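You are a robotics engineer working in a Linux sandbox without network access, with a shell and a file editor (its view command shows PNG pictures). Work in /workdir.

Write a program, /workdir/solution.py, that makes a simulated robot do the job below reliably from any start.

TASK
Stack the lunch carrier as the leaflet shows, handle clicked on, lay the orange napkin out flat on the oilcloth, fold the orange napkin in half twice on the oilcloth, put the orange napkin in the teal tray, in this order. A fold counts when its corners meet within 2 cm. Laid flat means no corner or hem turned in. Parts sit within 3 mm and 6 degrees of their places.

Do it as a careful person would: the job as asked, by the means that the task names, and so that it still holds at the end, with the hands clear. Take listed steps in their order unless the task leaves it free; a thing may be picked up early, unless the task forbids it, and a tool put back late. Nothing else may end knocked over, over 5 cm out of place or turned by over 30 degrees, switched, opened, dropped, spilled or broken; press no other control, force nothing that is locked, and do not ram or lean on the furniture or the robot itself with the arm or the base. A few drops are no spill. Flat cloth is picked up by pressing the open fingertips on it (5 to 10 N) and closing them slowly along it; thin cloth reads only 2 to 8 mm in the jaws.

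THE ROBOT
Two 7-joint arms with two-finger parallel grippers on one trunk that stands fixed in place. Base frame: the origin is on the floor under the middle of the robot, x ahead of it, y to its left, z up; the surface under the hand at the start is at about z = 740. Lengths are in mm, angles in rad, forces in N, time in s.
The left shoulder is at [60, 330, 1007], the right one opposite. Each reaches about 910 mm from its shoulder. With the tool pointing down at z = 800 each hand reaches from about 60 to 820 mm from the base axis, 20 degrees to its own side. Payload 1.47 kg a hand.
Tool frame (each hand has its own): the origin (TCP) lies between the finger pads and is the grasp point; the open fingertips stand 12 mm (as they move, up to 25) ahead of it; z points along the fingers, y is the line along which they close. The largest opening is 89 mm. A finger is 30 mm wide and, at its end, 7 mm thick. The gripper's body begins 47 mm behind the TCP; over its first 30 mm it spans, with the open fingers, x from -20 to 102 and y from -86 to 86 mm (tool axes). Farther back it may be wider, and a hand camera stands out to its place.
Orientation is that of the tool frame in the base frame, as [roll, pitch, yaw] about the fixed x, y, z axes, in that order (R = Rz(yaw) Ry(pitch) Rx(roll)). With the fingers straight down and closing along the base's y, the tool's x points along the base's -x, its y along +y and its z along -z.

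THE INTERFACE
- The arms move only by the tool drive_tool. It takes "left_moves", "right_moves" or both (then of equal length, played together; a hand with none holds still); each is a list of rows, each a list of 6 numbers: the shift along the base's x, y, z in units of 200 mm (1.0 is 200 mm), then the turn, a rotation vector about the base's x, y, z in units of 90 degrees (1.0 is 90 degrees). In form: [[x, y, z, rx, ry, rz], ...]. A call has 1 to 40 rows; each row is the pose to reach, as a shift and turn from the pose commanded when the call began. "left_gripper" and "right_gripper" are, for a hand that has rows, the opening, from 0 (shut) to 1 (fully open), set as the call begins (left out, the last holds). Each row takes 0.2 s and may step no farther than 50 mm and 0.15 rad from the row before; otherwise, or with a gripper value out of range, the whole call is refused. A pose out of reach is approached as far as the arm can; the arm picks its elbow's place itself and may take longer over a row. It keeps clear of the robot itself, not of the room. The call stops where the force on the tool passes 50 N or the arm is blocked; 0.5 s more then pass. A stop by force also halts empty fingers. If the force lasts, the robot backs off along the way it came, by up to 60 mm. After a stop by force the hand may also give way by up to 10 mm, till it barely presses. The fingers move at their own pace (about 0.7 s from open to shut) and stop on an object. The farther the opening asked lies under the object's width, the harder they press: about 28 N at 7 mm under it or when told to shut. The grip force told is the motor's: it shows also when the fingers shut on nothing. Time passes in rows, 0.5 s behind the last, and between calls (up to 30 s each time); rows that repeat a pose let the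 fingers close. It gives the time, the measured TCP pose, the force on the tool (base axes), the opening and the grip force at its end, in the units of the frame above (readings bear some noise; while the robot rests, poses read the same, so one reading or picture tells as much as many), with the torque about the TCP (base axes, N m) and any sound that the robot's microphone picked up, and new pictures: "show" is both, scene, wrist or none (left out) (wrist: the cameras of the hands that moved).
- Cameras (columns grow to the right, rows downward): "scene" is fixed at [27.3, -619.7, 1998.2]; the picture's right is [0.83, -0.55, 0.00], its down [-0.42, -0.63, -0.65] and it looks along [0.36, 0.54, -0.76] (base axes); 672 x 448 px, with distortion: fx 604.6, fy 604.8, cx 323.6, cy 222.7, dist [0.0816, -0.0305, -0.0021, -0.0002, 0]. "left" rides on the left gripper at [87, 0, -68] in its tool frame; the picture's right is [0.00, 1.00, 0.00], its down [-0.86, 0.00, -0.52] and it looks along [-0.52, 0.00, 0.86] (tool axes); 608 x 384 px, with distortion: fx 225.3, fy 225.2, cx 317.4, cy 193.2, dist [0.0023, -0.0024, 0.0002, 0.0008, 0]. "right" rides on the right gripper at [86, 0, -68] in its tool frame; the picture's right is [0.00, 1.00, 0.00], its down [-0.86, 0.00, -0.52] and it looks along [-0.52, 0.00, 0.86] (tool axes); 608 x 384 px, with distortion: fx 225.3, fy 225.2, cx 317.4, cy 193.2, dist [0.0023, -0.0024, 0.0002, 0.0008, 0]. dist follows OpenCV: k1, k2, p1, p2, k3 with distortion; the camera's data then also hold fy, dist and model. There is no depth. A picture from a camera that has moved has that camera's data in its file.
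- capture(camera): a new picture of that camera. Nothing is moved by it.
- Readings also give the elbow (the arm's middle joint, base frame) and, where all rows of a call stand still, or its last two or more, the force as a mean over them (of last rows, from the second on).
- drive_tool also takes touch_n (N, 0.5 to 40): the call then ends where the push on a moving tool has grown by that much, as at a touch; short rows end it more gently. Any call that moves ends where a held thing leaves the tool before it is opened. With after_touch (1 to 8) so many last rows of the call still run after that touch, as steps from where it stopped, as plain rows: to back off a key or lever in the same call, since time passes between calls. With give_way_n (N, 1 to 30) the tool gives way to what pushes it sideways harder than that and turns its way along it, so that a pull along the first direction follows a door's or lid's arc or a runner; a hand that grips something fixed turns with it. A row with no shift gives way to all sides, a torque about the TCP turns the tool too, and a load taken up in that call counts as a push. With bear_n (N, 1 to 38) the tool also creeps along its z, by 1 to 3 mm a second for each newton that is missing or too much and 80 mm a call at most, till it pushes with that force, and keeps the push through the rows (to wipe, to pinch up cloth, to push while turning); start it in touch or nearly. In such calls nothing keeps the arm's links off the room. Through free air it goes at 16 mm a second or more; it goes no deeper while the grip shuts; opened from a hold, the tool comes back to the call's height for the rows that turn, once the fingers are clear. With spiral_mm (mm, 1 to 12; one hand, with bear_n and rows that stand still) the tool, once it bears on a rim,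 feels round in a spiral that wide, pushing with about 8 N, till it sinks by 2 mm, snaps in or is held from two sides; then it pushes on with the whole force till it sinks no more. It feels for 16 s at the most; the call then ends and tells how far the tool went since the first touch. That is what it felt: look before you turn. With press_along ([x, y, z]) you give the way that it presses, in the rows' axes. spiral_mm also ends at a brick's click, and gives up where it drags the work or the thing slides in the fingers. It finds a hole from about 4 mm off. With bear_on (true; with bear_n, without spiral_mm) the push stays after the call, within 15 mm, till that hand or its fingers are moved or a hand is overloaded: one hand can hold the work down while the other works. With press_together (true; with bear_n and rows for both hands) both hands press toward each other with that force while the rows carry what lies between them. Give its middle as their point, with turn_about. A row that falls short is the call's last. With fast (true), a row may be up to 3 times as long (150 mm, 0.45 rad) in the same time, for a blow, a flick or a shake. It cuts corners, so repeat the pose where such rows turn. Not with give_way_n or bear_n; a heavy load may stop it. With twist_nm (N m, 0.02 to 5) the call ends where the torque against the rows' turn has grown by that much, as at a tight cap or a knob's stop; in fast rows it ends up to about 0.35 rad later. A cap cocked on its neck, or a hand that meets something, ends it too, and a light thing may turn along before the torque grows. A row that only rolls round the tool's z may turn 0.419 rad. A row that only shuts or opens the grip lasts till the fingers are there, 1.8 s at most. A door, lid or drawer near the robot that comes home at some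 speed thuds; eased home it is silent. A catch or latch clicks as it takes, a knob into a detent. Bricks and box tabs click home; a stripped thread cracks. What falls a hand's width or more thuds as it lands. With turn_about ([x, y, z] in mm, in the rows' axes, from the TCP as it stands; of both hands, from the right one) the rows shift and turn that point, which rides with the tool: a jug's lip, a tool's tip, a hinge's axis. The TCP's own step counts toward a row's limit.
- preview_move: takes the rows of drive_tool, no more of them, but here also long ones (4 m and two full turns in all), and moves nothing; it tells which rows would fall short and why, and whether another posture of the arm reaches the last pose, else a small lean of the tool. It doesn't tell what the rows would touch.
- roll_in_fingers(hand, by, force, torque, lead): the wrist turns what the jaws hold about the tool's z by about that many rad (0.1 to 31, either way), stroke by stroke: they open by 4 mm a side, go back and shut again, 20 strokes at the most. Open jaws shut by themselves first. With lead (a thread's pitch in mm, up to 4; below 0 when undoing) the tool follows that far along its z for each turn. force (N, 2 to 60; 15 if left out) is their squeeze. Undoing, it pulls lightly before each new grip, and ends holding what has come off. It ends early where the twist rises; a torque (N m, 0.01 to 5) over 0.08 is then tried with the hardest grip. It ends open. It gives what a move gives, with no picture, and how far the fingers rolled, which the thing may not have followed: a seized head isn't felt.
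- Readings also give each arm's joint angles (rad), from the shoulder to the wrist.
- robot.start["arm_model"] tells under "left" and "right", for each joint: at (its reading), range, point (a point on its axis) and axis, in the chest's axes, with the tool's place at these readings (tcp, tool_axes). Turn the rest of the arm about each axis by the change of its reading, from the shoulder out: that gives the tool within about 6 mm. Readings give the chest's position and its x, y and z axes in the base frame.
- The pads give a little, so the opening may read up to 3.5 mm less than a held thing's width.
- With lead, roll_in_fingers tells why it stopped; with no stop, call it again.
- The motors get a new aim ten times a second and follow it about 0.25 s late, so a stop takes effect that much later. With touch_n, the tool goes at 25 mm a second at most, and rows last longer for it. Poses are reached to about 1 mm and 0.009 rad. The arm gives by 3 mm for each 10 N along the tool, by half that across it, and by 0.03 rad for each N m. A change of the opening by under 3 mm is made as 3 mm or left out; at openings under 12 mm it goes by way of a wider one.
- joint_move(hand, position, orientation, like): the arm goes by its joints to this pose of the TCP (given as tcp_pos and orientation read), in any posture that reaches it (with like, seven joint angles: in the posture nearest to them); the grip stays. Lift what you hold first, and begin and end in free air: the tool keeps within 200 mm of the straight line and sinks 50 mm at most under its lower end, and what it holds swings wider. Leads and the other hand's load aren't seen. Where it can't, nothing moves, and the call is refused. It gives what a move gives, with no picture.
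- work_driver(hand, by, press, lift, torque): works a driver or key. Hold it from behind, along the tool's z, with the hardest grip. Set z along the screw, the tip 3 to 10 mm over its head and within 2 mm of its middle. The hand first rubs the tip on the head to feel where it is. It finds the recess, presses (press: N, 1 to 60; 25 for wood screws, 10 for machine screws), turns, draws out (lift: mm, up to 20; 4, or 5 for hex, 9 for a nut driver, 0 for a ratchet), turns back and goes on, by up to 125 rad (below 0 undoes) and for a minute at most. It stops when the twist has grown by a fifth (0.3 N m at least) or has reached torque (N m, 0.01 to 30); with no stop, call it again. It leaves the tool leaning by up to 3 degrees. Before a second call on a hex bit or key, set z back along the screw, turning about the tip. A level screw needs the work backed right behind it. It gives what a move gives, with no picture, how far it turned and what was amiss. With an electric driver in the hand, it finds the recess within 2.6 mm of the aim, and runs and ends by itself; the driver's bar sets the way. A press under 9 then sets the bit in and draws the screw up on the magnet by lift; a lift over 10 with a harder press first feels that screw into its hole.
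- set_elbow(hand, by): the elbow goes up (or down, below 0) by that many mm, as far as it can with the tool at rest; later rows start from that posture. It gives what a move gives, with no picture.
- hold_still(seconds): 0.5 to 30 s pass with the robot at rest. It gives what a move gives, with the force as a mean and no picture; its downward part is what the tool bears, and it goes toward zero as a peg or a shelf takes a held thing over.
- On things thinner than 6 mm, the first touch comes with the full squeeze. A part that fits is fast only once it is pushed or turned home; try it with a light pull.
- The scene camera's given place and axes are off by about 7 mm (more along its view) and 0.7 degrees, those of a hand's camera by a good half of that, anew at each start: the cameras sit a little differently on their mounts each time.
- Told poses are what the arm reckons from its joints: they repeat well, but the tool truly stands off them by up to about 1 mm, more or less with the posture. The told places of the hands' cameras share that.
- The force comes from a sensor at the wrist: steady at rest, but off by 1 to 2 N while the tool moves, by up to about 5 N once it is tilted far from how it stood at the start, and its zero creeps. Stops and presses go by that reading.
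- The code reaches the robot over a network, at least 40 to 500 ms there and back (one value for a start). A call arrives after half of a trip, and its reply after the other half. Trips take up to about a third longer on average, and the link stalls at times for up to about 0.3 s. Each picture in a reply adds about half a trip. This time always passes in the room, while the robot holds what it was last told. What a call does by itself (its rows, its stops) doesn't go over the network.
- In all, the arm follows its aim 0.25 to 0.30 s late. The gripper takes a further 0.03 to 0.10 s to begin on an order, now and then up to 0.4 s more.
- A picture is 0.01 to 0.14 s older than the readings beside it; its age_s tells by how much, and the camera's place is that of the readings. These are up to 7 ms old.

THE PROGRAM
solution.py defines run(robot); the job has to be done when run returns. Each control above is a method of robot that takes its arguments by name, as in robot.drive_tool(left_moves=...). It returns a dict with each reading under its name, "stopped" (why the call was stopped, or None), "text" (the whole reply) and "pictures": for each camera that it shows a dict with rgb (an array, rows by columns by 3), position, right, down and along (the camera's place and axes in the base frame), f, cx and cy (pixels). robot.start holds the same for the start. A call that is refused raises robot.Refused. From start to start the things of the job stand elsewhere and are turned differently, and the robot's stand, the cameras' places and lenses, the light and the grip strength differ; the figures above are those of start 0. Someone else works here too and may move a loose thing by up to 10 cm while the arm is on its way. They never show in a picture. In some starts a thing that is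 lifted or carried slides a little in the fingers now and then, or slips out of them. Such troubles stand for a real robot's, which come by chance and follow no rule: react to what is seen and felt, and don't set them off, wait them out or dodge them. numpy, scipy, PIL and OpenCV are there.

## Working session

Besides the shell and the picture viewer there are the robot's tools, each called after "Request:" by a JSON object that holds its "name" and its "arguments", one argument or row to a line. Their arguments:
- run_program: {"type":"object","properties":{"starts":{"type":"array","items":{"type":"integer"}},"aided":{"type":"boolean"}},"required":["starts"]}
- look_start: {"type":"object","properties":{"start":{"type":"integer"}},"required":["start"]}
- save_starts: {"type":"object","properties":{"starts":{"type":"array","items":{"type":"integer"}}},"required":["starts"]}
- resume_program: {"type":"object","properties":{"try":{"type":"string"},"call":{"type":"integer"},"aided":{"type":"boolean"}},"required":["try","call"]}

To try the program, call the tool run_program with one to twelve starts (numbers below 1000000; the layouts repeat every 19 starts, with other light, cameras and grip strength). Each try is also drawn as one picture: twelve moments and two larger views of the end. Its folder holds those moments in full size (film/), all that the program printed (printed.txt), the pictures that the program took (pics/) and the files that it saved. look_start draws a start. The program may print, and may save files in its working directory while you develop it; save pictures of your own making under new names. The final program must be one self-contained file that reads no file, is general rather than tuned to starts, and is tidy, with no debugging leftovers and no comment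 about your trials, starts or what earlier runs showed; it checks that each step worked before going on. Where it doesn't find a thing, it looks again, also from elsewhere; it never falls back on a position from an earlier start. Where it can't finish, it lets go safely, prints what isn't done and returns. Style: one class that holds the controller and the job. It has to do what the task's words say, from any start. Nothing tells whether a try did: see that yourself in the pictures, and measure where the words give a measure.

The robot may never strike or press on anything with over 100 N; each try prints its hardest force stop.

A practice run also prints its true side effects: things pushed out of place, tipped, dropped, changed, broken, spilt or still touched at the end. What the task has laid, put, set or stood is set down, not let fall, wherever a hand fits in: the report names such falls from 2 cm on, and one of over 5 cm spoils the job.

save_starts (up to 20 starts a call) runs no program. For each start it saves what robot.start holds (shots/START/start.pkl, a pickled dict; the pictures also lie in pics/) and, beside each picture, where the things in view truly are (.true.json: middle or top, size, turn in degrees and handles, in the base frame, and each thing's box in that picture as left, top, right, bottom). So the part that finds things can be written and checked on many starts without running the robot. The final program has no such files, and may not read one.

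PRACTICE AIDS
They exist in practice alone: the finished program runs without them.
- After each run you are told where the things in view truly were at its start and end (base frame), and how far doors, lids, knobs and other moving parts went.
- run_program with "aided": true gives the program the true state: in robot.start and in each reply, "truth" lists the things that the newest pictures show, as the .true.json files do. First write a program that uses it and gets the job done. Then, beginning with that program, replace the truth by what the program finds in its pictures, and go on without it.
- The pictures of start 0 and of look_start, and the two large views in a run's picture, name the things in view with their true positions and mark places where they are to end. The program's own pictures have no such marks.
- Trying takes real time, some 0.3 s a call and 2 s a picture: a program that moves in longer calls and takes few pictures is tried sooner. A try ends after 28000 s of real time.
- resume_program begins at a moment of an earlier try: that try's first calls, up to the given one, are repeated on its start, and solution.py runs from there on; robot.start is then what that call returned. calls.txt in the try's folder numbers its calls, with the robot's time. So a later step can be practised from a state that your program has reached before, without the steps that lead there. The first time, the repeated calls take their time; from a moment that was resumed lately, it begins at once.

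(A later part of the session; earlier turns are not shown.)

```bash
cd /workdir && ls && wc -l src/*.py && cat src/00_head.py src/70_handling.py
```

```text
bak
build.py
cal0.py
cal1.py
cal2.py
core.py
dev.py
e1.py
exp.py
exp_base.py
fk.py
geo.py
job.py
lg
lib0.py
meas.py
off.py
pics
runs
shots
solution.py
src
start0
sub.py
t1.py
t2.py
t3.py
t4.py
t5.py
t6.py
t7.py
tl.py
tmp
  256 src/00_head.py
  177 src/10_motion.py
  212 src/20_camera.py
   66 src/30_edges.py
  195 src/40_parts.py
  322 src/50_carrier.py
  151 src/60_cloth.py
  219 src/70_handling.py
  212 src/80_napkin.py
   24 src/90_run.py
 1834 total
"""Stack the lunch carrier, then spread the napkin, fold it twice and lay it in the tray.

Lengths are in mm and angles in degrees unless a name says otherwise. A pose is a pair
(position, rotation matrix) in the base frame.
"""
from functools import lru_cache
from itertools import combinations, islice, product
from types import SimpleNamespace

import cv2
import numpy as np
from scipy import ndimage
from scipy.optimize import least_squares
from scipy.spatial.transform import Rotation

LEFT, RIGHT = "left", "right"
OTHER = {LEFT: RIGHT, RIGHT: LEFT}
X, Y, UP = np.eye(3)
TABLE, TABLE_EDGE = 740.0, 300.0

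# The robot.
SHOULDER = {LEFT: np.array([60.0, 330.0, 1007.0]), RIGHT: np.array([60.0, -330.0, 1007.0])}
ARM_LENGTH, FOREARM, WRIST_OFFSET, WRIST_BULGE, TOOL_LENGTH = 648.0, 351.0, 76.0, 62.0, 247.0
FULL_GAP, FINGER_HALF_WIDTH = 89.0, 14.0
DOWN = np.diag([-1.0, 1.0, -1.0])
CAMERA_PLACE = np.array([86.5, 0.0, -68.0])
CAMERA_ALONG = np.array([-0.518, 0.0, 0.855])
SAFE_HEIGHT = 1005.0

# The things of the job.
OILCLOTH_HALF = np.array([200.0, 190.0])
DOT_PITCH = np.array([40.0, 38.0])
POT_RADIUS, POT_HEIGHT, RIM_RADIUS = 55.5, 54.0, 53.3
ROD_OFFSET, ROD_HEIGHT = 68.0, 191.0
SOCKET_OFFSET, SOCKET_HEIGHT = 80.0, 45.0
TIER, HANDLE_FOOT, SPOON_FOOT = 48.0, 177.0, 4.0
# The napkin's plaid: squares to a side, their size and pitch, and how far the outer ones lie from a hem.
NAPKIN = 310.0
SQUARES, SQUARE, PLAID_PITCH, HEM_MARGINS = 8, 27.0, 38.8, np.array([13.8, 24.0])
CARRIER, RED, YELLOW, LID, HANDLE, SPOON = "carrier", "red pot", "yellow pot", "lid", "handle", "spoon"

# How the inside of an edge differs from its outside.
ANY, DARK, REDDISH, GREEN = range(4)


def vec(*values):
    return np.array(values, float)


def norm(v):
    return np.linalg.norm(v, axis=-1)


def unit(v):
    v = np.asarray(v, float)
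    return v / np.maximum(norm(v), 1e-9)[..., None]


def at_height(point, z):
    return vec(point[0], point[1], z)


def heading(v):
    return np.degrees(np.arctan2(v[1], v[0]))


def toward(angle):
    return vec(np.cos(np.radians(angle)), np.sin(np.radians(angle)), 0.0)


def wrap(value, period=360.0):
    return (value + period / 2) % period - period / 2


def turn(axis, angle):
    return Rotation.from_rotvec(unit(axis) * np.radians(angle)).as_matrix()


def facing(yaw, pitch=0.0):
    """Tool pointing down, its camera looking toward yaw; pitch tips the fingers to the camera's side."""
    return turn(UP, yaw) @ turn(Y, pitch) @ DOWN


def axes(z, x):
    """Rotation with the given z axis and an x axis as near to x as it can be."""
    y = unit(np.cross(z, x))
    return np.column_stack([np.cross(y, unit(z)), y, unit(z)])


def apply(pose, points):
    return np.asarray(points, float) @ pose[1].T + pose[0]


def chain(a, b):
    return apply(a, b[0]), a[1] @ b[1]


def inverse(pose):
    return -pose[1].T @ pose[0], pose[1].T


def shifted(pose, by):
    return pose[0] + by, pose[1]


def nudged(pose, change):
    """The pose after a shift (first three values) and a turn in rad (last three) along its own axes."""
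    return chain(pose, (change[:3], Rotation.from_rotvec(change[3:]).as_matrix()))


def angle_between(a, b):
    return np.degrees(Rotation.from_matrix(a @ b.T).magnitude())


def box_corners(xs, ys, zs):
    return np.array([(x, y, z) for x in xs for y in ys for z in zs], float)


def grid(xs, ys, z):
    return np.stack(np.broadcast_arrays(np.asarray(xs, float)[:, None], np.asarray(ys, float)[None, :], z), -1)


def edge_rows(points, tangents, tube=0.0, section=(0, 0), contrast=ANY, end=(0, 0, 0)):
    """Samples of an edge; seen from above, its outside lies to the right of the tangent.

    The edge may be the outline of a bar with a rounding radius (tube) and a half width and height (section).
    The edge across a bar's end gives the way that the end faces.
    """
    tangents = tangents + 0 * points
    up = np.where(abs(tangents[:, 2:]) > 0.9, Y, UP)
    return np.column_stack([points, tangents, section[0] * np.cross(tangents, up), section[1] * up,
                            np.tile([*end, tube, contrast], (len(points), 1))])


def ring(radius, count):
    return radius * np.array([toward(angle) for angle in np.arange(count) * 360 / count])


def circle_edge(centre, radius, count, sense=1, **profile):
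    return edge_rows(centre + ring(radius, count), np.cross(UP, ring(sense, count)), **profile)


def line_edge(start, stop, count, **profile):
    return edge_rows(np.linspace(start, stop, 2 * count + 1)[1::2], unit(np.subtract(stop, start)), **profile)


def both_sides(start, stop, count, **profile):
    return np.vstack([line_edge(start, stop, count, **profile), line_edge(stop, start, count, **profile)])


def shape(*edges, body_height=-np.inf):
    """The edges of a part in its own frame; a pot-wide body of this height may hide some."""
    return SimpleNamespace(edges=np.vstack(edges), body_height=body_height)


def rim_edges(foot):
    return np.vstack([circle_edge((foot + 52.8) * UP, RIM_RADIUS, 48, sense, section=(1.45, 1.1), contrast=DARK)
                      for sense in (1, -1)])


def ear_edges(z):
    """The two flat ears that take the rods, along x."""
    corners = vec((59, -11, 0), (79, -11, 0), (79, 11, 0), (59, 11, 0))
    return np.vstack([line_edge(side * a + z * UP, side * b + z * UP, 8)
                      for side in (1, -1) for a, b in zip(corners, corners[1:])])


def rod_edges(z):
    """The topmost ears, at a height, and the rods above them."""
    rods = [both_sides((x, 0, z + 12), (x, 0, ROD_HEIGHT - 12), int((ROD_HEIGHT - z) / 10), tube=3)
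            for x in (ROD_OFFSET, -ROD_OFFSET)]
    return np.vstack(rods + [ear_edges(z)])


def knob_edges(foot):
    return circle_edge((foot + 26) * UP, 8.8, 12, tube=2, contrast=DARK)


def disc_edges(foot):
    return circle_edge((foot + 7.6) * UP, 55.2, 48, tube=1)


def bar_edges(foot):
    """The handle's bar, along x; the caps under it end at its foot."""
    middle, profile = (foot + 22) * UP, dict(tube=4.5, contrast=REDDISH)
    ends = [line_edge(middle + 72.5 * x - 4 * along, middle + 72.5 * x + 4 * along, 8, section=(0, 3.3), end=x, **profile)
            for x in (X, -X) for along in (Y, UP)]
    return np.vstack(ends + [both_sides(middle - 72 * X, middle + 72 * X, 24, section=(4.2, 3.3), **profile)])


def grip_edges():
    """The spoon's green grip, which rises along z from its end."""
    ends = [line_edge(4 * UP - 2 * along, 4 * UP + 2 * along, 5, tube=4, contrast=GREEN, end=-UP) for along in (X, Y)]
    return np.vstack(ends + [both_sides(6 * UP, 82 * UP, 20, tube=6, contrast=GREEN)])


def bowl_edges():
    """The rim of the spoon's bowl, which is wide along x and hollow toward -y."""
    flat = vec((16, 0, 0), (0, 0, 24), (0, 0, 0))
    return edge_rows(ring(1, 24) @ flat + (0, -1, 128), unit(np.cross(UP, ring(1, 24)) @ flat))


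RIM = shape(rim_edges(0))
EARS = shape(ear_edges(45.6), body_height=POT_HEIGHT)
POT = shape(RIM.edges, EARS.edges, *[circle_edge(vec(x, 0, 45.6), 4, 8) for x in (ROD_OFFSET, -ROD_OFFSET)],
            body_height=POT_HEIGHT)
DISC, KNOB = shape(disc_edges(0)), shape(knob_edges(0))
SOCKET = shape(circle_edge(vec(0, SOCKET_OFFSET, SOCKET_HEIGHT), 7.5, 16, contrast=DARK))
BAR, GRIP = shape(bar_edges(0)), shape(grip_edges())
SHAPES = {RED: POT, YELLOW: POT, LID: shape(DISC.edges, KNOB.edges), HANDLE: BAR,
          SPOON: shape(GRIP.edges, bowl_edges())}

# Convex pieces that cover what a held part hides from the camera.
POT_BULK = [np.vstack([ring(POT_RADIUS, 24) + z * UP for z in (0, POT_HEIGHT)]),
            box_corners((-79, 79), (-11, 11), (43, 46))]
BULK = {RED: POT_BULK, YELLOW: POT_BULK, LID: [SHAPES[LID].edges[:, :3]],
        HANDLE: [box_corners((-77, 77), (-9, 9), (0, 30))],
        SPOON: [box_corners((-6, 6), (-6, 6), (0, 104)), box_corners((-16, 16), (-6, 8), (104, 152))]}

# How far a part may be off along and about its own axes when its pose is fitted.
ON_TABLE = (20, 20, 0.3, 0.02, 0.02, 10)
IN_PINCH = (3, 3, 3, 4, 4, 3)

POT_GAP, PINCH_GAP = 24.0, 40.0
TRAY_HALF, TRAY_HEIGHT, TRAY_FLOOR = 110.0, 30.0, 4.0
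# Shares of the way along and of the way down, as hanging cloth is laid.
LAY_PATH = ((0.2, 0.05), (0.45, 0.28), (0.72, 0.62), (0.92, 0.9), (1.0, 1.0))
SPOON_WATCH = vec(450, -10, 1010), facing(270, 90)
CALIBRATION_VIEWS = {
    LEFT: [(60, -70, 200, 20), (-90, -30, 280, 10), (0, 110, 110, 20), (0, 0, 250, 10), (-40, 40, 160, 20)],
    RIGHT: [(20, -130, 170, 20), (-150, 20, 110, 15), (-130, -130, 260, 20), (-60, -90, 150, 0), (-60, -90, 230, 20)]}
SEARCH_VIEWS = [(570, -100, 180), (440, -20, 110), (650, -150, 200), (430, -150, 180), (560, 80, 150), (450, 150, 220)]


class LunchJob:
    """The two-arm controller and the job it does."""

    def __init__(self, robot):
        self.robot = robot
        self.state = dict(robot.start)
        self.mount = {LEFT: np.zeros(6), RIGHT: np.zeros(6)}
        self.oilcloth = None
        self.sound = ""
        self.aim = {}
        self.parts = {}
        self.stack = [CARRIER]
        self.held = {LEFT: None, RIGHT: None}
        self.clicked = False
        self.napkin = None
        self.tray = None
        self.misses = []
        self.last_held = None
        self.chance = np.random.default_rng(0)
        self.stalls, self.widest = 0, 0.0
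        self.wide = 60


    # ---------------------------------------------------------------- planning how to lay cloth

    def obstacles(self):
        """The posts of the carrier, and of the tray's rim."""
        sides = [box_corners(np.linspace(-1, 1, 16), (-1, 1), [0]) @ turn(UP, angle) for angle in (0, 90)]
        rim = apply(self.tray, (TRAY_HALF - 3) * np.vstack(sides))
        return np.vstack([self.posts(), [(x, y, 4, TABLE + TRAY_HEIGHT) for x, y, _ in rim]])

    def links(self, hand, pose, rise=0.0):
        """Points along the middle of an arm, from the gripper's body to near the elbow.

        Rise is how far the forearm goes from the lowest (0) to the highest (1) that it can be.
        """
        wrist = self.wrist(hand, pose)
        back = SHOULDER[hand] - wrist
        bend = np.arccos(min((FOREARM ** 2 + back @ back - (ARM_LENGTH - FOREARM) ** 2) / (2 * FOREARM * norm(back)), 1))
        forearm = turn(np.cross(back, UP), rise * np.degrees(bend)) @ unit(back)
        bulge = WRIST_BULGE * np.sign(SHOULDER[hand][1]) * unit(np.cross(back, pose[1][:, 2]))
        return np.vstack([pose[0] - np.outer((150, 200, TOOL_LENGTH), pose[1][:, 2]),
                          wrist + np.outer(range(0, 300, 40), forearm), wrist + bulge + np.outer((0, 45, 90, 130), forearm)])

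    def is_clear(self, hand, pose, gap, posts):
        """Whether an arm can take a pose, and then stays off the posts, and its camera off the table."""
        near = posts[norm(posts[:, :2] - pose[0][:2]) < 260]
        return (self.spare_reach(hand, pose) > 8 and self.spare_twist(hand, pose) > 14 and self.wrist(hand, pose)[0] > 190
                and apply(pose, (103, 0, -47))[2] > TABLE + 22 and self.room(self.links(hand, pose), posts) > 54
                and (not len(near) or self.clearance(pose, gap, near) > 6))

    def are_apart(self, left, right, gap):
        """Whether the two arms stay off each other at these poses."""
        if norm(self.links(LEFT, left, 1)[:, None] - self.links(RIGHT, right)).min() < 130:
            return False
        boxes, points = self.hand_model(gap)
        own = np.vstack([apply(chain(inverse(a), b), points) for a, b in ((left, right), (right, left))])[:, None]
        return norm(own - np.clip(own, boxes.min(-1), boxes.max(-1))).min() > 20

    @staticmethod
    def tilt(pose):
        """The way that a tool's top leans, as long as the sine of the lean."""
        return at_height(-pose[1][:, 2], 0)

    def stance(self, hand, aim, posts, wish=0, other=None):
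        """The pose for an aim whose tilt is nearest to a wished one; None if there is none.

        An aim has a point for the fingertips, the camera's yaw, the place along the fingertips' edge that holds the
        cloth (None: their lowest), and a slide if the fingers are to open or close on the table there.
        """
        rubbing = aim.slide is not None
        sides = aim.yaw + np.arange(0, 360, 180 if rubbing else 30)
        tilts = [0 * X] + [np.sin(np.radians(lean)) * toward(side) for lean in range(5, 46, 5) for side in sides]
        gap, upright = (aim.opening + 6) * rubbing, facing(aim.yaw)
        for tilt in sorted(tilts, key=lambda tilt: norm(tilt - wish)):
            rotation = turn(np.cross(UP, tilt), np.degrees(np.arcsin(norm(tilt)))) @ upright
            edge = self.low_edge(rotation) if aim.edge is None else aim.edge
            pose = (aim.point - at_height(edge * rotation[:, 0], -FINGER_HALF_WIDTH * abs(rotation[2, 0]))
                    - self.tip_length(0) * rotation[:, 2], rotation)
            if (self.is_clear(hand, pose, gap, posts) and (not other or self.are_apart(pose, other, gap))
                    and (not rubbing or self.is_clear(hand, shifted(pose, aim.slide), gap, posts))):
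                return pose
        return None

    @staticmethod
    def low_edge(rotation):
        """Where along its x the fingertips of a tool touch the table first."""
        return -FINGER_HALF_WIDTH * np.clip(4 * rotation[2, 0], -1, 1)

    def stances(self, aims, posts, wishes):
        """A stance for each hand that has an aim, tilted as nearly as may be as wished; None if there are none."""
        def misfit(poses):
            return max(norm(self.tilt(pose) - wishes[hand]) for hand, pose in poses.items())

        alone = {hand: self.stance(hand, aim, posts, wishes[hand]) for hand, aim in aims.items()}
        if len(aims) == 1 or not all(alone.values()):
            return alone if all(alone.values()) else None
        options, away = [], unit(aims[RIGHT].point - aims[LEFT].point) - Y
        for share in (0, 0.1, 0.25, 0.5):
            right = self.stance(RIGHT, aims[RIGHT], posts, self.tilt(alone[RIGHT]) + share * unit(away))
            left = self.stance(LEFT, aims[LEFT], posts, wishes[LEFT], right)
            options += [{LEFT: left, RIGHT: right}] if left else []
            if left and misfit({LEFT: left}) < misfit({RIGHT: right}) + 0.1:
                break
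        return min(options, key=misfit, default=None)

    def plan_lay(self, grips, end, way, drop, span=0.0, swing=0.0, headroom=25):
        """Poses to pinch the napkin, hang it up and lay it down toward a heading; None if there are none.

        The fingertips end so far apart (span) round a place (end), and the napkin hangs down from them by drop.
        A single hand turns by swing on the way; two hands turn as they have to.
        """
        posts, first = self.obstacles(), np.mean([grip.held for grip in grips.values()], 0)
        bar = toward(wrap(way + 45, 180) + 45)
        if RIGHT in grips:
            swing = wrap(heading(bar) - heading(grips[LEFT].held - first))
        offsets = {LEFT: span / 2 * bar, RIGHT: -span / 2 * bar}
        back = {hand: turn(UP, swing) @ (grip.point - grip.held) for hand, grip in grips.items()}

        def aims(middle, share=1, slides=None):
            return {hand: SimpleNamespace(point=middle + turn(UP, (share - 1) * swing) @ offsets[hand], edge=edges[hand],
                                          yaw=yaws[hand] + share * swing, slide=slides and slides[hand],
                                          opening=grip.opening) for hand, grip in grips.items()}

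        def between(start, stop, steps):
            """Stances for (middle, share of the swing, share of the way from one tilt to another)."""
            found = []
            for middle, turned, share in steps:
                found.append(self.stances(aims(middle, turned), posts, {
                    hand: (1 - share) * self.tilt(start[hand]) + share * self.tilt(stop[hand]) for hand in grips}))
                if not found[-1]:
                    return None
            return found

        for yaws, pinch in self.pinch_options(grips, posts):
            if any(abs(wrap(yaws[hand] + share * swing - heading((1 - share) * grips[hand].held + share * (end + offsets[hand])
                                                                 - SHOULDER[hand]))) < 14
                   for hand in grips for share in np.linspace(0, 1, 15)):
                continue
            edges = {hand: self.low_edge(pose[1]) for hand, pose in pinch.items()}
            rest = self.stances(aims(end + 5 * UP, slides=back), posts, {hand: self.tilt(pinch[hand]) / 2 for hand in grips})
            for spare in (1, 0.6, 0.2) if rest else ():
                run, top = drop * (1 + spare / 3), drop + headroom
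                above = end - run * toward(way) + top * UP
                hang = self.stances(aims(above), posts, {hand: self.tilt(rest[hand]) / 2 for hand in grips})
                lay = hang and between(hang, rest, [
                    (above + share * (run - 20) * toward(way) - (share + spare * (sunk - share)) * (top - 16) * UP, 1, share)
                    for share, sunk in LAY_PATH])
                lift = lay and between(pinch, hang, [
                    (at_height(first + share * (above - first), TABLE + top * min(0.5 + 2 * share, 1)), share, share)
                    for share in np.linspace(0, 1, 3 + int(abs(swing) / 30))])
                if lift:
                    return SimpleNamespace(grips=grips, pinch=pinch, lift=lift, lay=lay, rest=rest, back=back, stretch=0,
                                           end=end, middle=end - min(drop / 2, 140) * toward(way))
        return None

    def pinch_options(self, grips, posts):
        """The ways to turn the cameras for some pinches, as (yaws, stances); those that lean least come first."""
        options = []
        for sides in product((90, -90), repeat=len(grips)):
            yaws = {hand: grips[hand].angle + side for hand, side in zip(grips, sides)}
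            pinch = self.stances({hand: SimpleNamespace(point=grip.point, yaw=yaws[hand], edge=None, slide=grip.held - grip.point,
                                                        opening=grip.opening)
                                  for hand, grip in grips.items()}, posts, dict.fromkeys(grips, 0))
            options += [(yaws, pinch)] if pinch else []
        return sorted(options, key=lambda option: sum(norm(self.tilt(pose)) for pose in option[1].values()))

    # ---------------------------------------------------------------- handling cloth

    def follow_steps(self, steps, **options):
        """Lead the hands through a list of stances; returns whether they got to the last."""
        stopped = self.move_both({hand: [step[hand] for step in steps] for hand in steps[0]}, **options)
        return not stopped and all(self.error(hand, pose) < 25 for hand, pose in steps[-1].items())

    def raised(self, poses, rises):
        return [{hand: self.within_reach(hand, shifted(pose, rise * UP)) for hand, pose in poses.items()} for rise in rises]

    def touch_down(self, poses, opening):
        """Bring the open fingertips down on the cloth, side by side."""
        steps = self.raised(poses, (240, 180, 120, 70, 22))
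        for hand in sorted(poses):
            self.travel(hand, steps[0][hand], steps[0][hand][0][2], gap=opening)
        if not self.follow_steps(steps[1:], step=35, rest=1):
            raise RuntimeError("the hands can't get down to the napkin")
        for hand, pose in poses.items():
            self.move(hand, shifted(pose, -8 * UP), touch_n=3, step=10)

    def rub(self, slides, start, stop, force):
        """Press the fingertips on the table and take them slowly from one opening to another, while the hands slide."""
        def press(gap, share, rows):
            return self.drive(**{hand + "_moves": [[*(share * slide / 200), 0, 0, 0]] * rows for hand, slide in slides.items()},
                              **{hand + "_gripper": gap / FULL_GAP for hand in slides}, bear_n=force, press_along=[0, 0, -1])

        for rows in (2, 5, 5, 5):
            if press(start, 0, rows):
                raise RuntimeError("the fingertips can't press on the napkin")
            if min(self.force(hand)[2] for hand in slides) > 0.6 * force:
                break
        gaps = np.linspace(start, stop, round(abs(stop - start) / 13) + 1)[1:]
        for gap in gaps:
            press(gap, 1 / len(gaps), 2)

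    def release(self, hands, opening):
        """Open the fingers on the cloth and lift them off."""
        poses = {hand: self.pose(hand) for hand in hands}
        self.follow_steps([poses], gaps=dict.fromkeys(hands, opening + 4), rest=1)
        self.follow_steps(self.raised(poses, np.linspace(0, max(SAFE_HEIGHT - poses[LEFT][0][2], 0), 6)[1:]))

    def draw_taut(self, plan):
        """Move the left hand aside till the hanging napkin pulls, and keep it so far out for the rest of a plan."""
        start = self.pose(LEFT)
        self.shift(LEFT, plan.stretch * Y, touch_n=3, step=15)
        gain = (self.pose(LEFT)[0] - start[0]) * Y - 10 * Y
        self.move(LEFT, shifted(start, gain))
        for step in plan.lay + [plan.rest]:
            step[LEFT] = shifted(step[LEFT], gain)

    def lay(self, plan, ironing):
        """Carry out a plan: pinch the napkin, hang it up, lay it down, smooth the pinches out and let go."""
        slides = {hand: grip.held - grip.point for hand, grip in plan.grips.items()}
        opening = plan.grips[LEFT].opening
        if RIGHT not in plan.grips:
            self.clear_for(LEFT)
        try:
            self.touch_down(plan.pinch, opening)
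            self.rub(slides, opening, 0, 6 if opening == PINCH_GAP else 10)
            missed = [grip.point for hand, grip in plan.grips.items() if not 1.5 < self.gap(hand) < 30]
            self.misses = missed and self.misses + missed
            if missed:
                self.rub({hand: -slide for hand, slide in slides.items()}, 0, opening + 2, 3)
                raise RuntimeError("the fingers didn't get a good hold of the napkin")
            hung = self.follow_steps(plan.lift, step=35, rest=8)
            if hung and plan.stretch:
                self.draw_taut(plan)
            laid = hung and self.follow_steps(plan.lay, step=145, fast=True, rest=1)
            if not self.follow_steps([plan.rest], step=12 if laid else 30, rest=1) or not laid:
                raise RuntimeError("the napkin couldn't be laid down as planned")
            if ironing:
                self.rub(plan.back, 0, opening + 2, 3)
        finally:
            self.release(plan.grips, opening)
```

```bash
cd /workdir && cat src/80_napkin.py src/90_run.py
```

```text
    # ---------------------------------------------------------------- finding the napkin and the tray

    def look_down(self, target, height=1075):
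        """A picture from the left hand, straight above a place."""
        self.clear_for(LEFT)
        return self.look_at(LEFT, at_height(target, TABLE) - (height - 670) / 3 * X, height, facing(180, 17), gap=0)

    def find_tray(self):
        for x, y in ((150, 300), (0, 400), (150, 100), (-50, 200)):
            spots, colours, seen = self.top_view(self.look_down(self.oilcloth[0] + (x, y, 0)), TABLE + TRAY_HEIGHT)
            red, blue, _ = self.tints(colours)
            for blob in self.blobs(seen & (red < -0.45) & (abs(blue) < 0.25), 6000):
                middle, size, angle = cv2.minAreaRect(spots[blob][:, :2].astype(np.float32))
                if abs(np.subtract(size, 2 * TRAY_HALF)).max() < 14:
                    self.tray = vec(*middle, TABLE), turn(UP, wrap(angle, 90))
                    return
        raise RuntimeError("the tray wasn't found")

    def see_napkin(self):
        """Look at the whole napkin from above."""
        places = [self.oilcloth[0] + (x, y, 0) for x, y in ((-80, 300), (-20, 20), (-100, 450), (-100, -200))]
        for target in ([] if self.napkin is None else [self.napkin]) + places:
            for height in (1100, 1110, 1150):
                cloth = self.cloth_in(self.look_down(target, height))
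                if not cloth:
                    break
                target = self.napkin = (cloth.outline.min(0) + cloth.outline.max(0)) / 2
                if cloth.whole or height == 1150:
                    return cloth
        raise RuntimeError("the napkin wasn't found")

    # ---------------------------------------------------------------- spreading the napkin

    @staticmethod
    def grip(point, closing, opening=PINCH_GAP, sliding=True):
        """A pinch at a point; a hand that slides along its closing direction keeps the finger on that side in place."""
        point = at_height(point, TABLE)
        return SimpleNamespace(point=point, angle=heading(closing), opening=opening,
                               held=point + sliding * opening / 2 * unit(closing))

    def is_sound(self, cloth, grip):
        """Whether both fingers would come down on cloth, and not where a pinch has just failed."""
        return (grip.point[0] > TABLE_EDGE + 28 and all(norm(grip.point - miss) > 12 for miss in self.misses)
                and self.cover(cloth, grip.point + np.outer((-23, 0, 23), toward(grip.angle))).min() > 0.5)

    def hem_grip(self, hem, mark, slant):
        """A pinch so far along a hem that closes across it (slant 0), or along it (90) or against it (-90)."""
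        before, point, after = (vec(*(np.interp(mark + k, hem.marks, values) for values in hem.points.T)) for k in (-30, 0, 30))
        inward = np.cross(UP, unit(after - before))
        grip = self.grip(point + (13 if slant else 27) * inward, turn(UP, -slant) @ inward)
        grip.mark, grip.depth = mark + (grip.held - grip.point) @ unit(after - before), (grip.held - point) @ inward
        return grip

    def tip_grips(self, cloth):
        """Pinches at the points where the napkin's outline stands out, the sharpest first."""
        angles, inward = self.bends(cloth)
        tips = np.nonzero((angles == ndimage.minimum_filter(angles, 15, mode="wrap")) & (angles < 175))[0]
        options = [[self.grip(cloth.outline[k] + depth * inward[k], inward[k]) for depth in (30, 48)]
                   for k in tips[np.argsort(angles[tips])]]
        return [grip for grips in options for grip in [grip for grip in grips if self.is_sound(cloth, grip)][:1]]

    def hem_holds(self, cloth):
        """Pairs of pinches on a hem, the most promising first.

        Sense is 1 if the napkin keeps its side up when it is laid away from the robot, and -1 if toward it.
        """
        holds = []
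        for hem in self.hems(cloth):
            length, sense = hem.marks[-1], 1 if abs(wrap(heading(hem.along) - 52)) < 83 else -1
            merit = 60 * hem.true + 30 * sense + 40 * self.chance.random()
            if self.last_held is not None and norm(hem.points.mean(0) - self.last_held) < 70:
                merit -= 60
            for a, b, slant_a, slant_b in product(*2 * [(27, 42, 70, 105, 140)], *2 * [(0, 90)]):
                if length - a - b > 95 + (slant_a + slant_b) / 3:
                    grips = self.hem_grip(hem, a, slant_a), self.hem_grip(hem, length - b, -slant_b)
                    corners = hem.corners[0] and a < 50, hem.corners[1] and b < 50
                    if all(self.is_sound(cloth, grip) for grip in grips):
                        holds.append(SimpleNamespace(
                            merit=merit + (length - a - b) * (0.5 + hem.true / 2) + 50 * sum(corners) + (slant_a + slant_b) / 3,
                            grips=dict(zip((RIGHT, LEFT), grips[::sense])), corners=corners[::sense], sense=sense,
                            kind=f"hem{sense:+d} {length:.0f}/{hem.true:.1f} {a},{b} {slant_a},{slant_b} c{sum(corners)}"))
        return sorted(holds, key=lambda hold: -hold.merit)

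    def beside_carrier(self, x, room, limits):
        """A place so far ahead of the oilcloth's middle and so far left of the carrier, within limits on either side."""
        posts = self.posts()
        return self.oilcloth[0] + (x, np.clip((posts[:, 1] + posts[:, 2]).max() + room - self.oilcloth[0][1], *limits), 0)

    def plan_hem_lay(self, hold):
        """Plan a lay by two pinches on a hem that leaves the napkin in the middle of the oilcloth."""
        right, left = hold.grips[RIGHT], hold.grips[LEFT]
        span, depth = abs(left.mark - right.mark) - 2, (left.depth + right.depth) / 2
        spare = 0 if all(hold.corners) else max(NAPKIN - 100 - span, 0) / 2
        for middle in (self.beside_carrier(-20, 205, (0, 28)), self.beside_carrier(-30, 225, (0, 28))):
            aside = max(spare * (hold.corners[1] - hold.corners[0]), span / 2 - 115) if spare else 0
            plan = self.plan_lay(hold.grips, middle + (hold.sense * (NAPKIN / 2 - depth), min(aside, 40), 0),
                                 90 - 90 * hold.sense, NAPKIN - depth + 2 * min(spare, 20), span)
            if plan:
                return plan
        return None

    def plan_tip_lay(self, grips):
        """Plan a lay by any two pinches, which are drawn apart while the napkin hangs."""
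        span = norm(grips[0].held - grips[1].held)
        for right, left in sorted((grips, grips[::-1]), key=lambda pair: norm(pair[0].point - SHOULDER[RIGHT])):
            plan = abs(wrap(heading(left.point - right.point) - 70)) < 100 and self.plan_lay(
                {RIGHT: right, LEFT: left}, self.oilcloth[0] + (70, span / 2 - 115, 0), 0, 280, span)
            if plan:
                plan.stretch = max(330 - span, 0)
                return plan
        return None

    def spreading_plans(self, cloth):
        """Ways to open the napkin further, the most promising first; None stands for one that can't be done."""
        posts, tips = self.obstacles(), self.tip_grips(cloth)

        @lru_cache(None)
        def right_can(x, y, angle):
            return bool(self.pinch_options({RIGHT: self.grip((x, y), toward(angle))}, posts))

        if self.stalls < 3:
            holds = (hold for hold in self.hem_holds(cloth) if hold.merit > 150)
            for hold in islice((hold for hold in holds if right_can(*hold.grips[RIGHT].point[:2], hold.grips[RIGHT].angle)), 20):
                self.kind = hold.kind
                yield self.plan_hem_lay(hold)
            for grips in sorted(combinations(tips, 2), key=lambda pair: 60 * self.chance.random() - norm(pair[0].held - pair[1].held)):
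                if 130 < norm(grips[0].held - grips[1].held) < 320 and any(right_can(*grip.point[:2], grip.angle) for grip in grips):
                    self.kind = f"pair {norm(grips[0].held - grips[1].held):.0f}"
                    yield self.plan_tip_lay(grips)
        self.stalls, self.widest = 0, 0
        depths = ndimage.distance_transform_edt(cloth.mask)
        middle = cloth.spots[np.unravel_index(depths.argmax(), depths.shape)]
        for grip in tips[:max(3 - len(self.misses), 0)] + [self.grip(middle, toward(180 * self.chance.random()))] + tips:
            self.kind = "single"
            yield self.plan_lay({LEFT: grip}, self.oilcloth[0] + (-90, -100, 0), -90, 390)

    def open_further(self, cloth):
        """Hang the napkin up and lay it down once."""
        share = 4 * cloth.mask.sum() / NAPKIN ** 2
        self.stalls = 0 if share > min(self.widest + 0.04, 0.75) else self.stalls + 1
        self.widest = max(self.widest, share)
        self.lay_by(self.spreading_plans(cloth), True)

    # ---------------------------------------------------------------- folding the napkin

    def plan_fold(self, ends, middle, way, opening):
        """Plan to lift the napkin by the ends of a line and to lay it down double, round a place and toward a heading."""
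        right, left = sorted(ends, key=lambda point: point @ toward(70))
        along, drop = unit(left - right), (NAPKIN - opening) / 2
        grips = {hand: self.grip(point, np.cross(UP, along), opening, False)
                 for hand, point in ((RIGHT, right + 22 * along), (LEFT, left - 22 * along))}
        return self.plan_lay(grips, middle + (drop - NAPKIN / 4 + 10) * toward(way), way, drop + 5, norm(left - right) - 46)

    def first_fold_plans(self, sheet):
        """Folds that turn the napkin so that the hands can stand side by side for the second one."""
        lines = []
        for axis in (0, 1):
            share = 0.5 + (sheet.margins[axis] - sheet.margins[axis + 2]) / 2 / PLAID_PITCH
            line = (1 - share) * sheet.middles.take(3, axis) + share * sheet.middles.take(4, axis)
            lines.append([line[0] + sheet.margins[3 - axis] * unit(line[0] - line[2]),
                          line[-1] + sheet.margins[1 - axis] * unit(line[-1] - line[-3])])
        for room, way in product((195, 215, 175), (-84, -94, -74)):
            middle = self.beside_carrier(-18, room, (-60, 75))
            if all(any(self.second_fold_plans(middle + off * Y + np.outer((-1, 1), toward(way)) * NAPKIN / 4)) for off in (-8, 8)):
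                yield self.plan_fold(max(lines, key=lambda ends: abs(ends[0] - ends[1])[1]), middle, way, PINCH_GAP)

    def second_fold_plans(self, ends):
        for x, room in ((-75, 195), (-95, 175), (-75, 215)):
            yield self.plan_fold(ends, self.beside_carrier(x, room, (-60, 75)), 0, self.wide)

    def lay_by(self, plans, ironing):
        """Carry out the first of some plans that can be done."""
        plan = next(filter(None, plans), None)
        if not plan:
            raise RuntimeError("the hands can't get at the napkin")
        self.lay(plan, ironing)
        self.napkin, self.last_held = plan.middle, plan.end

    def fold_first(self, sheet):
        self.lay_by(self.first_fold_plans(sheet), False)

    def fold_second(self, corners):
        middles = (corners + np.roll(corners, -1, 0)) / 2
        self.lay_by(self.second_fold_plans(min((middles[::2], middles[1::2]), key=lambda ends: norm(ends[0] - ends[1]))), False)

    @staticmethod
    def corners(cloth):
        """The corners of the four-sided figure that fits the napkin's outline, anticlockwise."""
        points = cloth.outline[:, :2]
        corners = cv2.boxPoints(cv2.minAreaRect(points.astype(np.float32)))
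        for _ in range(3):
            lines = []
            for a, b in zip(corners, np.roll(corners, -1, 0)):
                along, across = ((points - a) @ turn(UP, heading(b - a))[:2, :2]).T
                own = points[(abs(along / norm(b - a) - 0.5) < 0.42) & (abs(across) < 30)]
                vx, vy, x, y = cv2.fitLine(own.astype(np.float32), cv2.DIST_HUBER, 0, 0.01, 0.01).ravel()
                lines.append((-vy, vx, vy * x - vx * y))
            crossings = np.cross(np.roll(lines, 1, 0), lines)
            corners = crossings[:, :2] / crossings[:, 2:]
        return np.column_stack([corners, np.full(4, TABLE)])

    def put_in_tray(self, corners):
        """Carry the folded napkin by the middle of an edge, and lay it into the tray."""
        middles = (corners + np.roll(corners, -1, 0)) / 2
        for middle, way in product(sorted(middles, key=lambda middle: -middle @ toward(self.edge)), (90, 0)):
            inward, way = unit(corners.mean(0) - middle), way + heading(self.tray[1][:, 0])
            end = self.tray[0] + (NAPKIN / 4 - 40) * toward(way) + TRAY_FLOOR * UP
            plan = self.plan_lay({LEFT: self.grip(middle + 27 * inward, inward)}, end, way, 115, swing=wrap(way - heading(-inward)), headroom=50)
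            if plan:
                return self.lay_by([plan], True)
        raise RuntimeError("the hand can't get the napkin into the tray")

    # ---------------------------------------------------------------- the job

    def attempt(self, step):
        """Run a step and return its result; after trouble, say so and return None."""
        try:
            return step()
        except (RuntimeError, self.robot.Refused) as trouble:
            print("Trouble:", trouble)
            return None

    def achieve(self, lack, step, done, tries=5):
        """Repeat a step till a check shows that it worked; lack says what isn't done otherwise."""
        for _ in range(tries):
            self.attempt(step)
            self.free_hands()
            if self.attempt(done):
                return
        raise RuntimeError(lack)

    def free_hands(self):
        for hand in 2 * list(OTHER):
            if self.held[hand]:
                self.attempt(lambda: self.put_back(hand))
```

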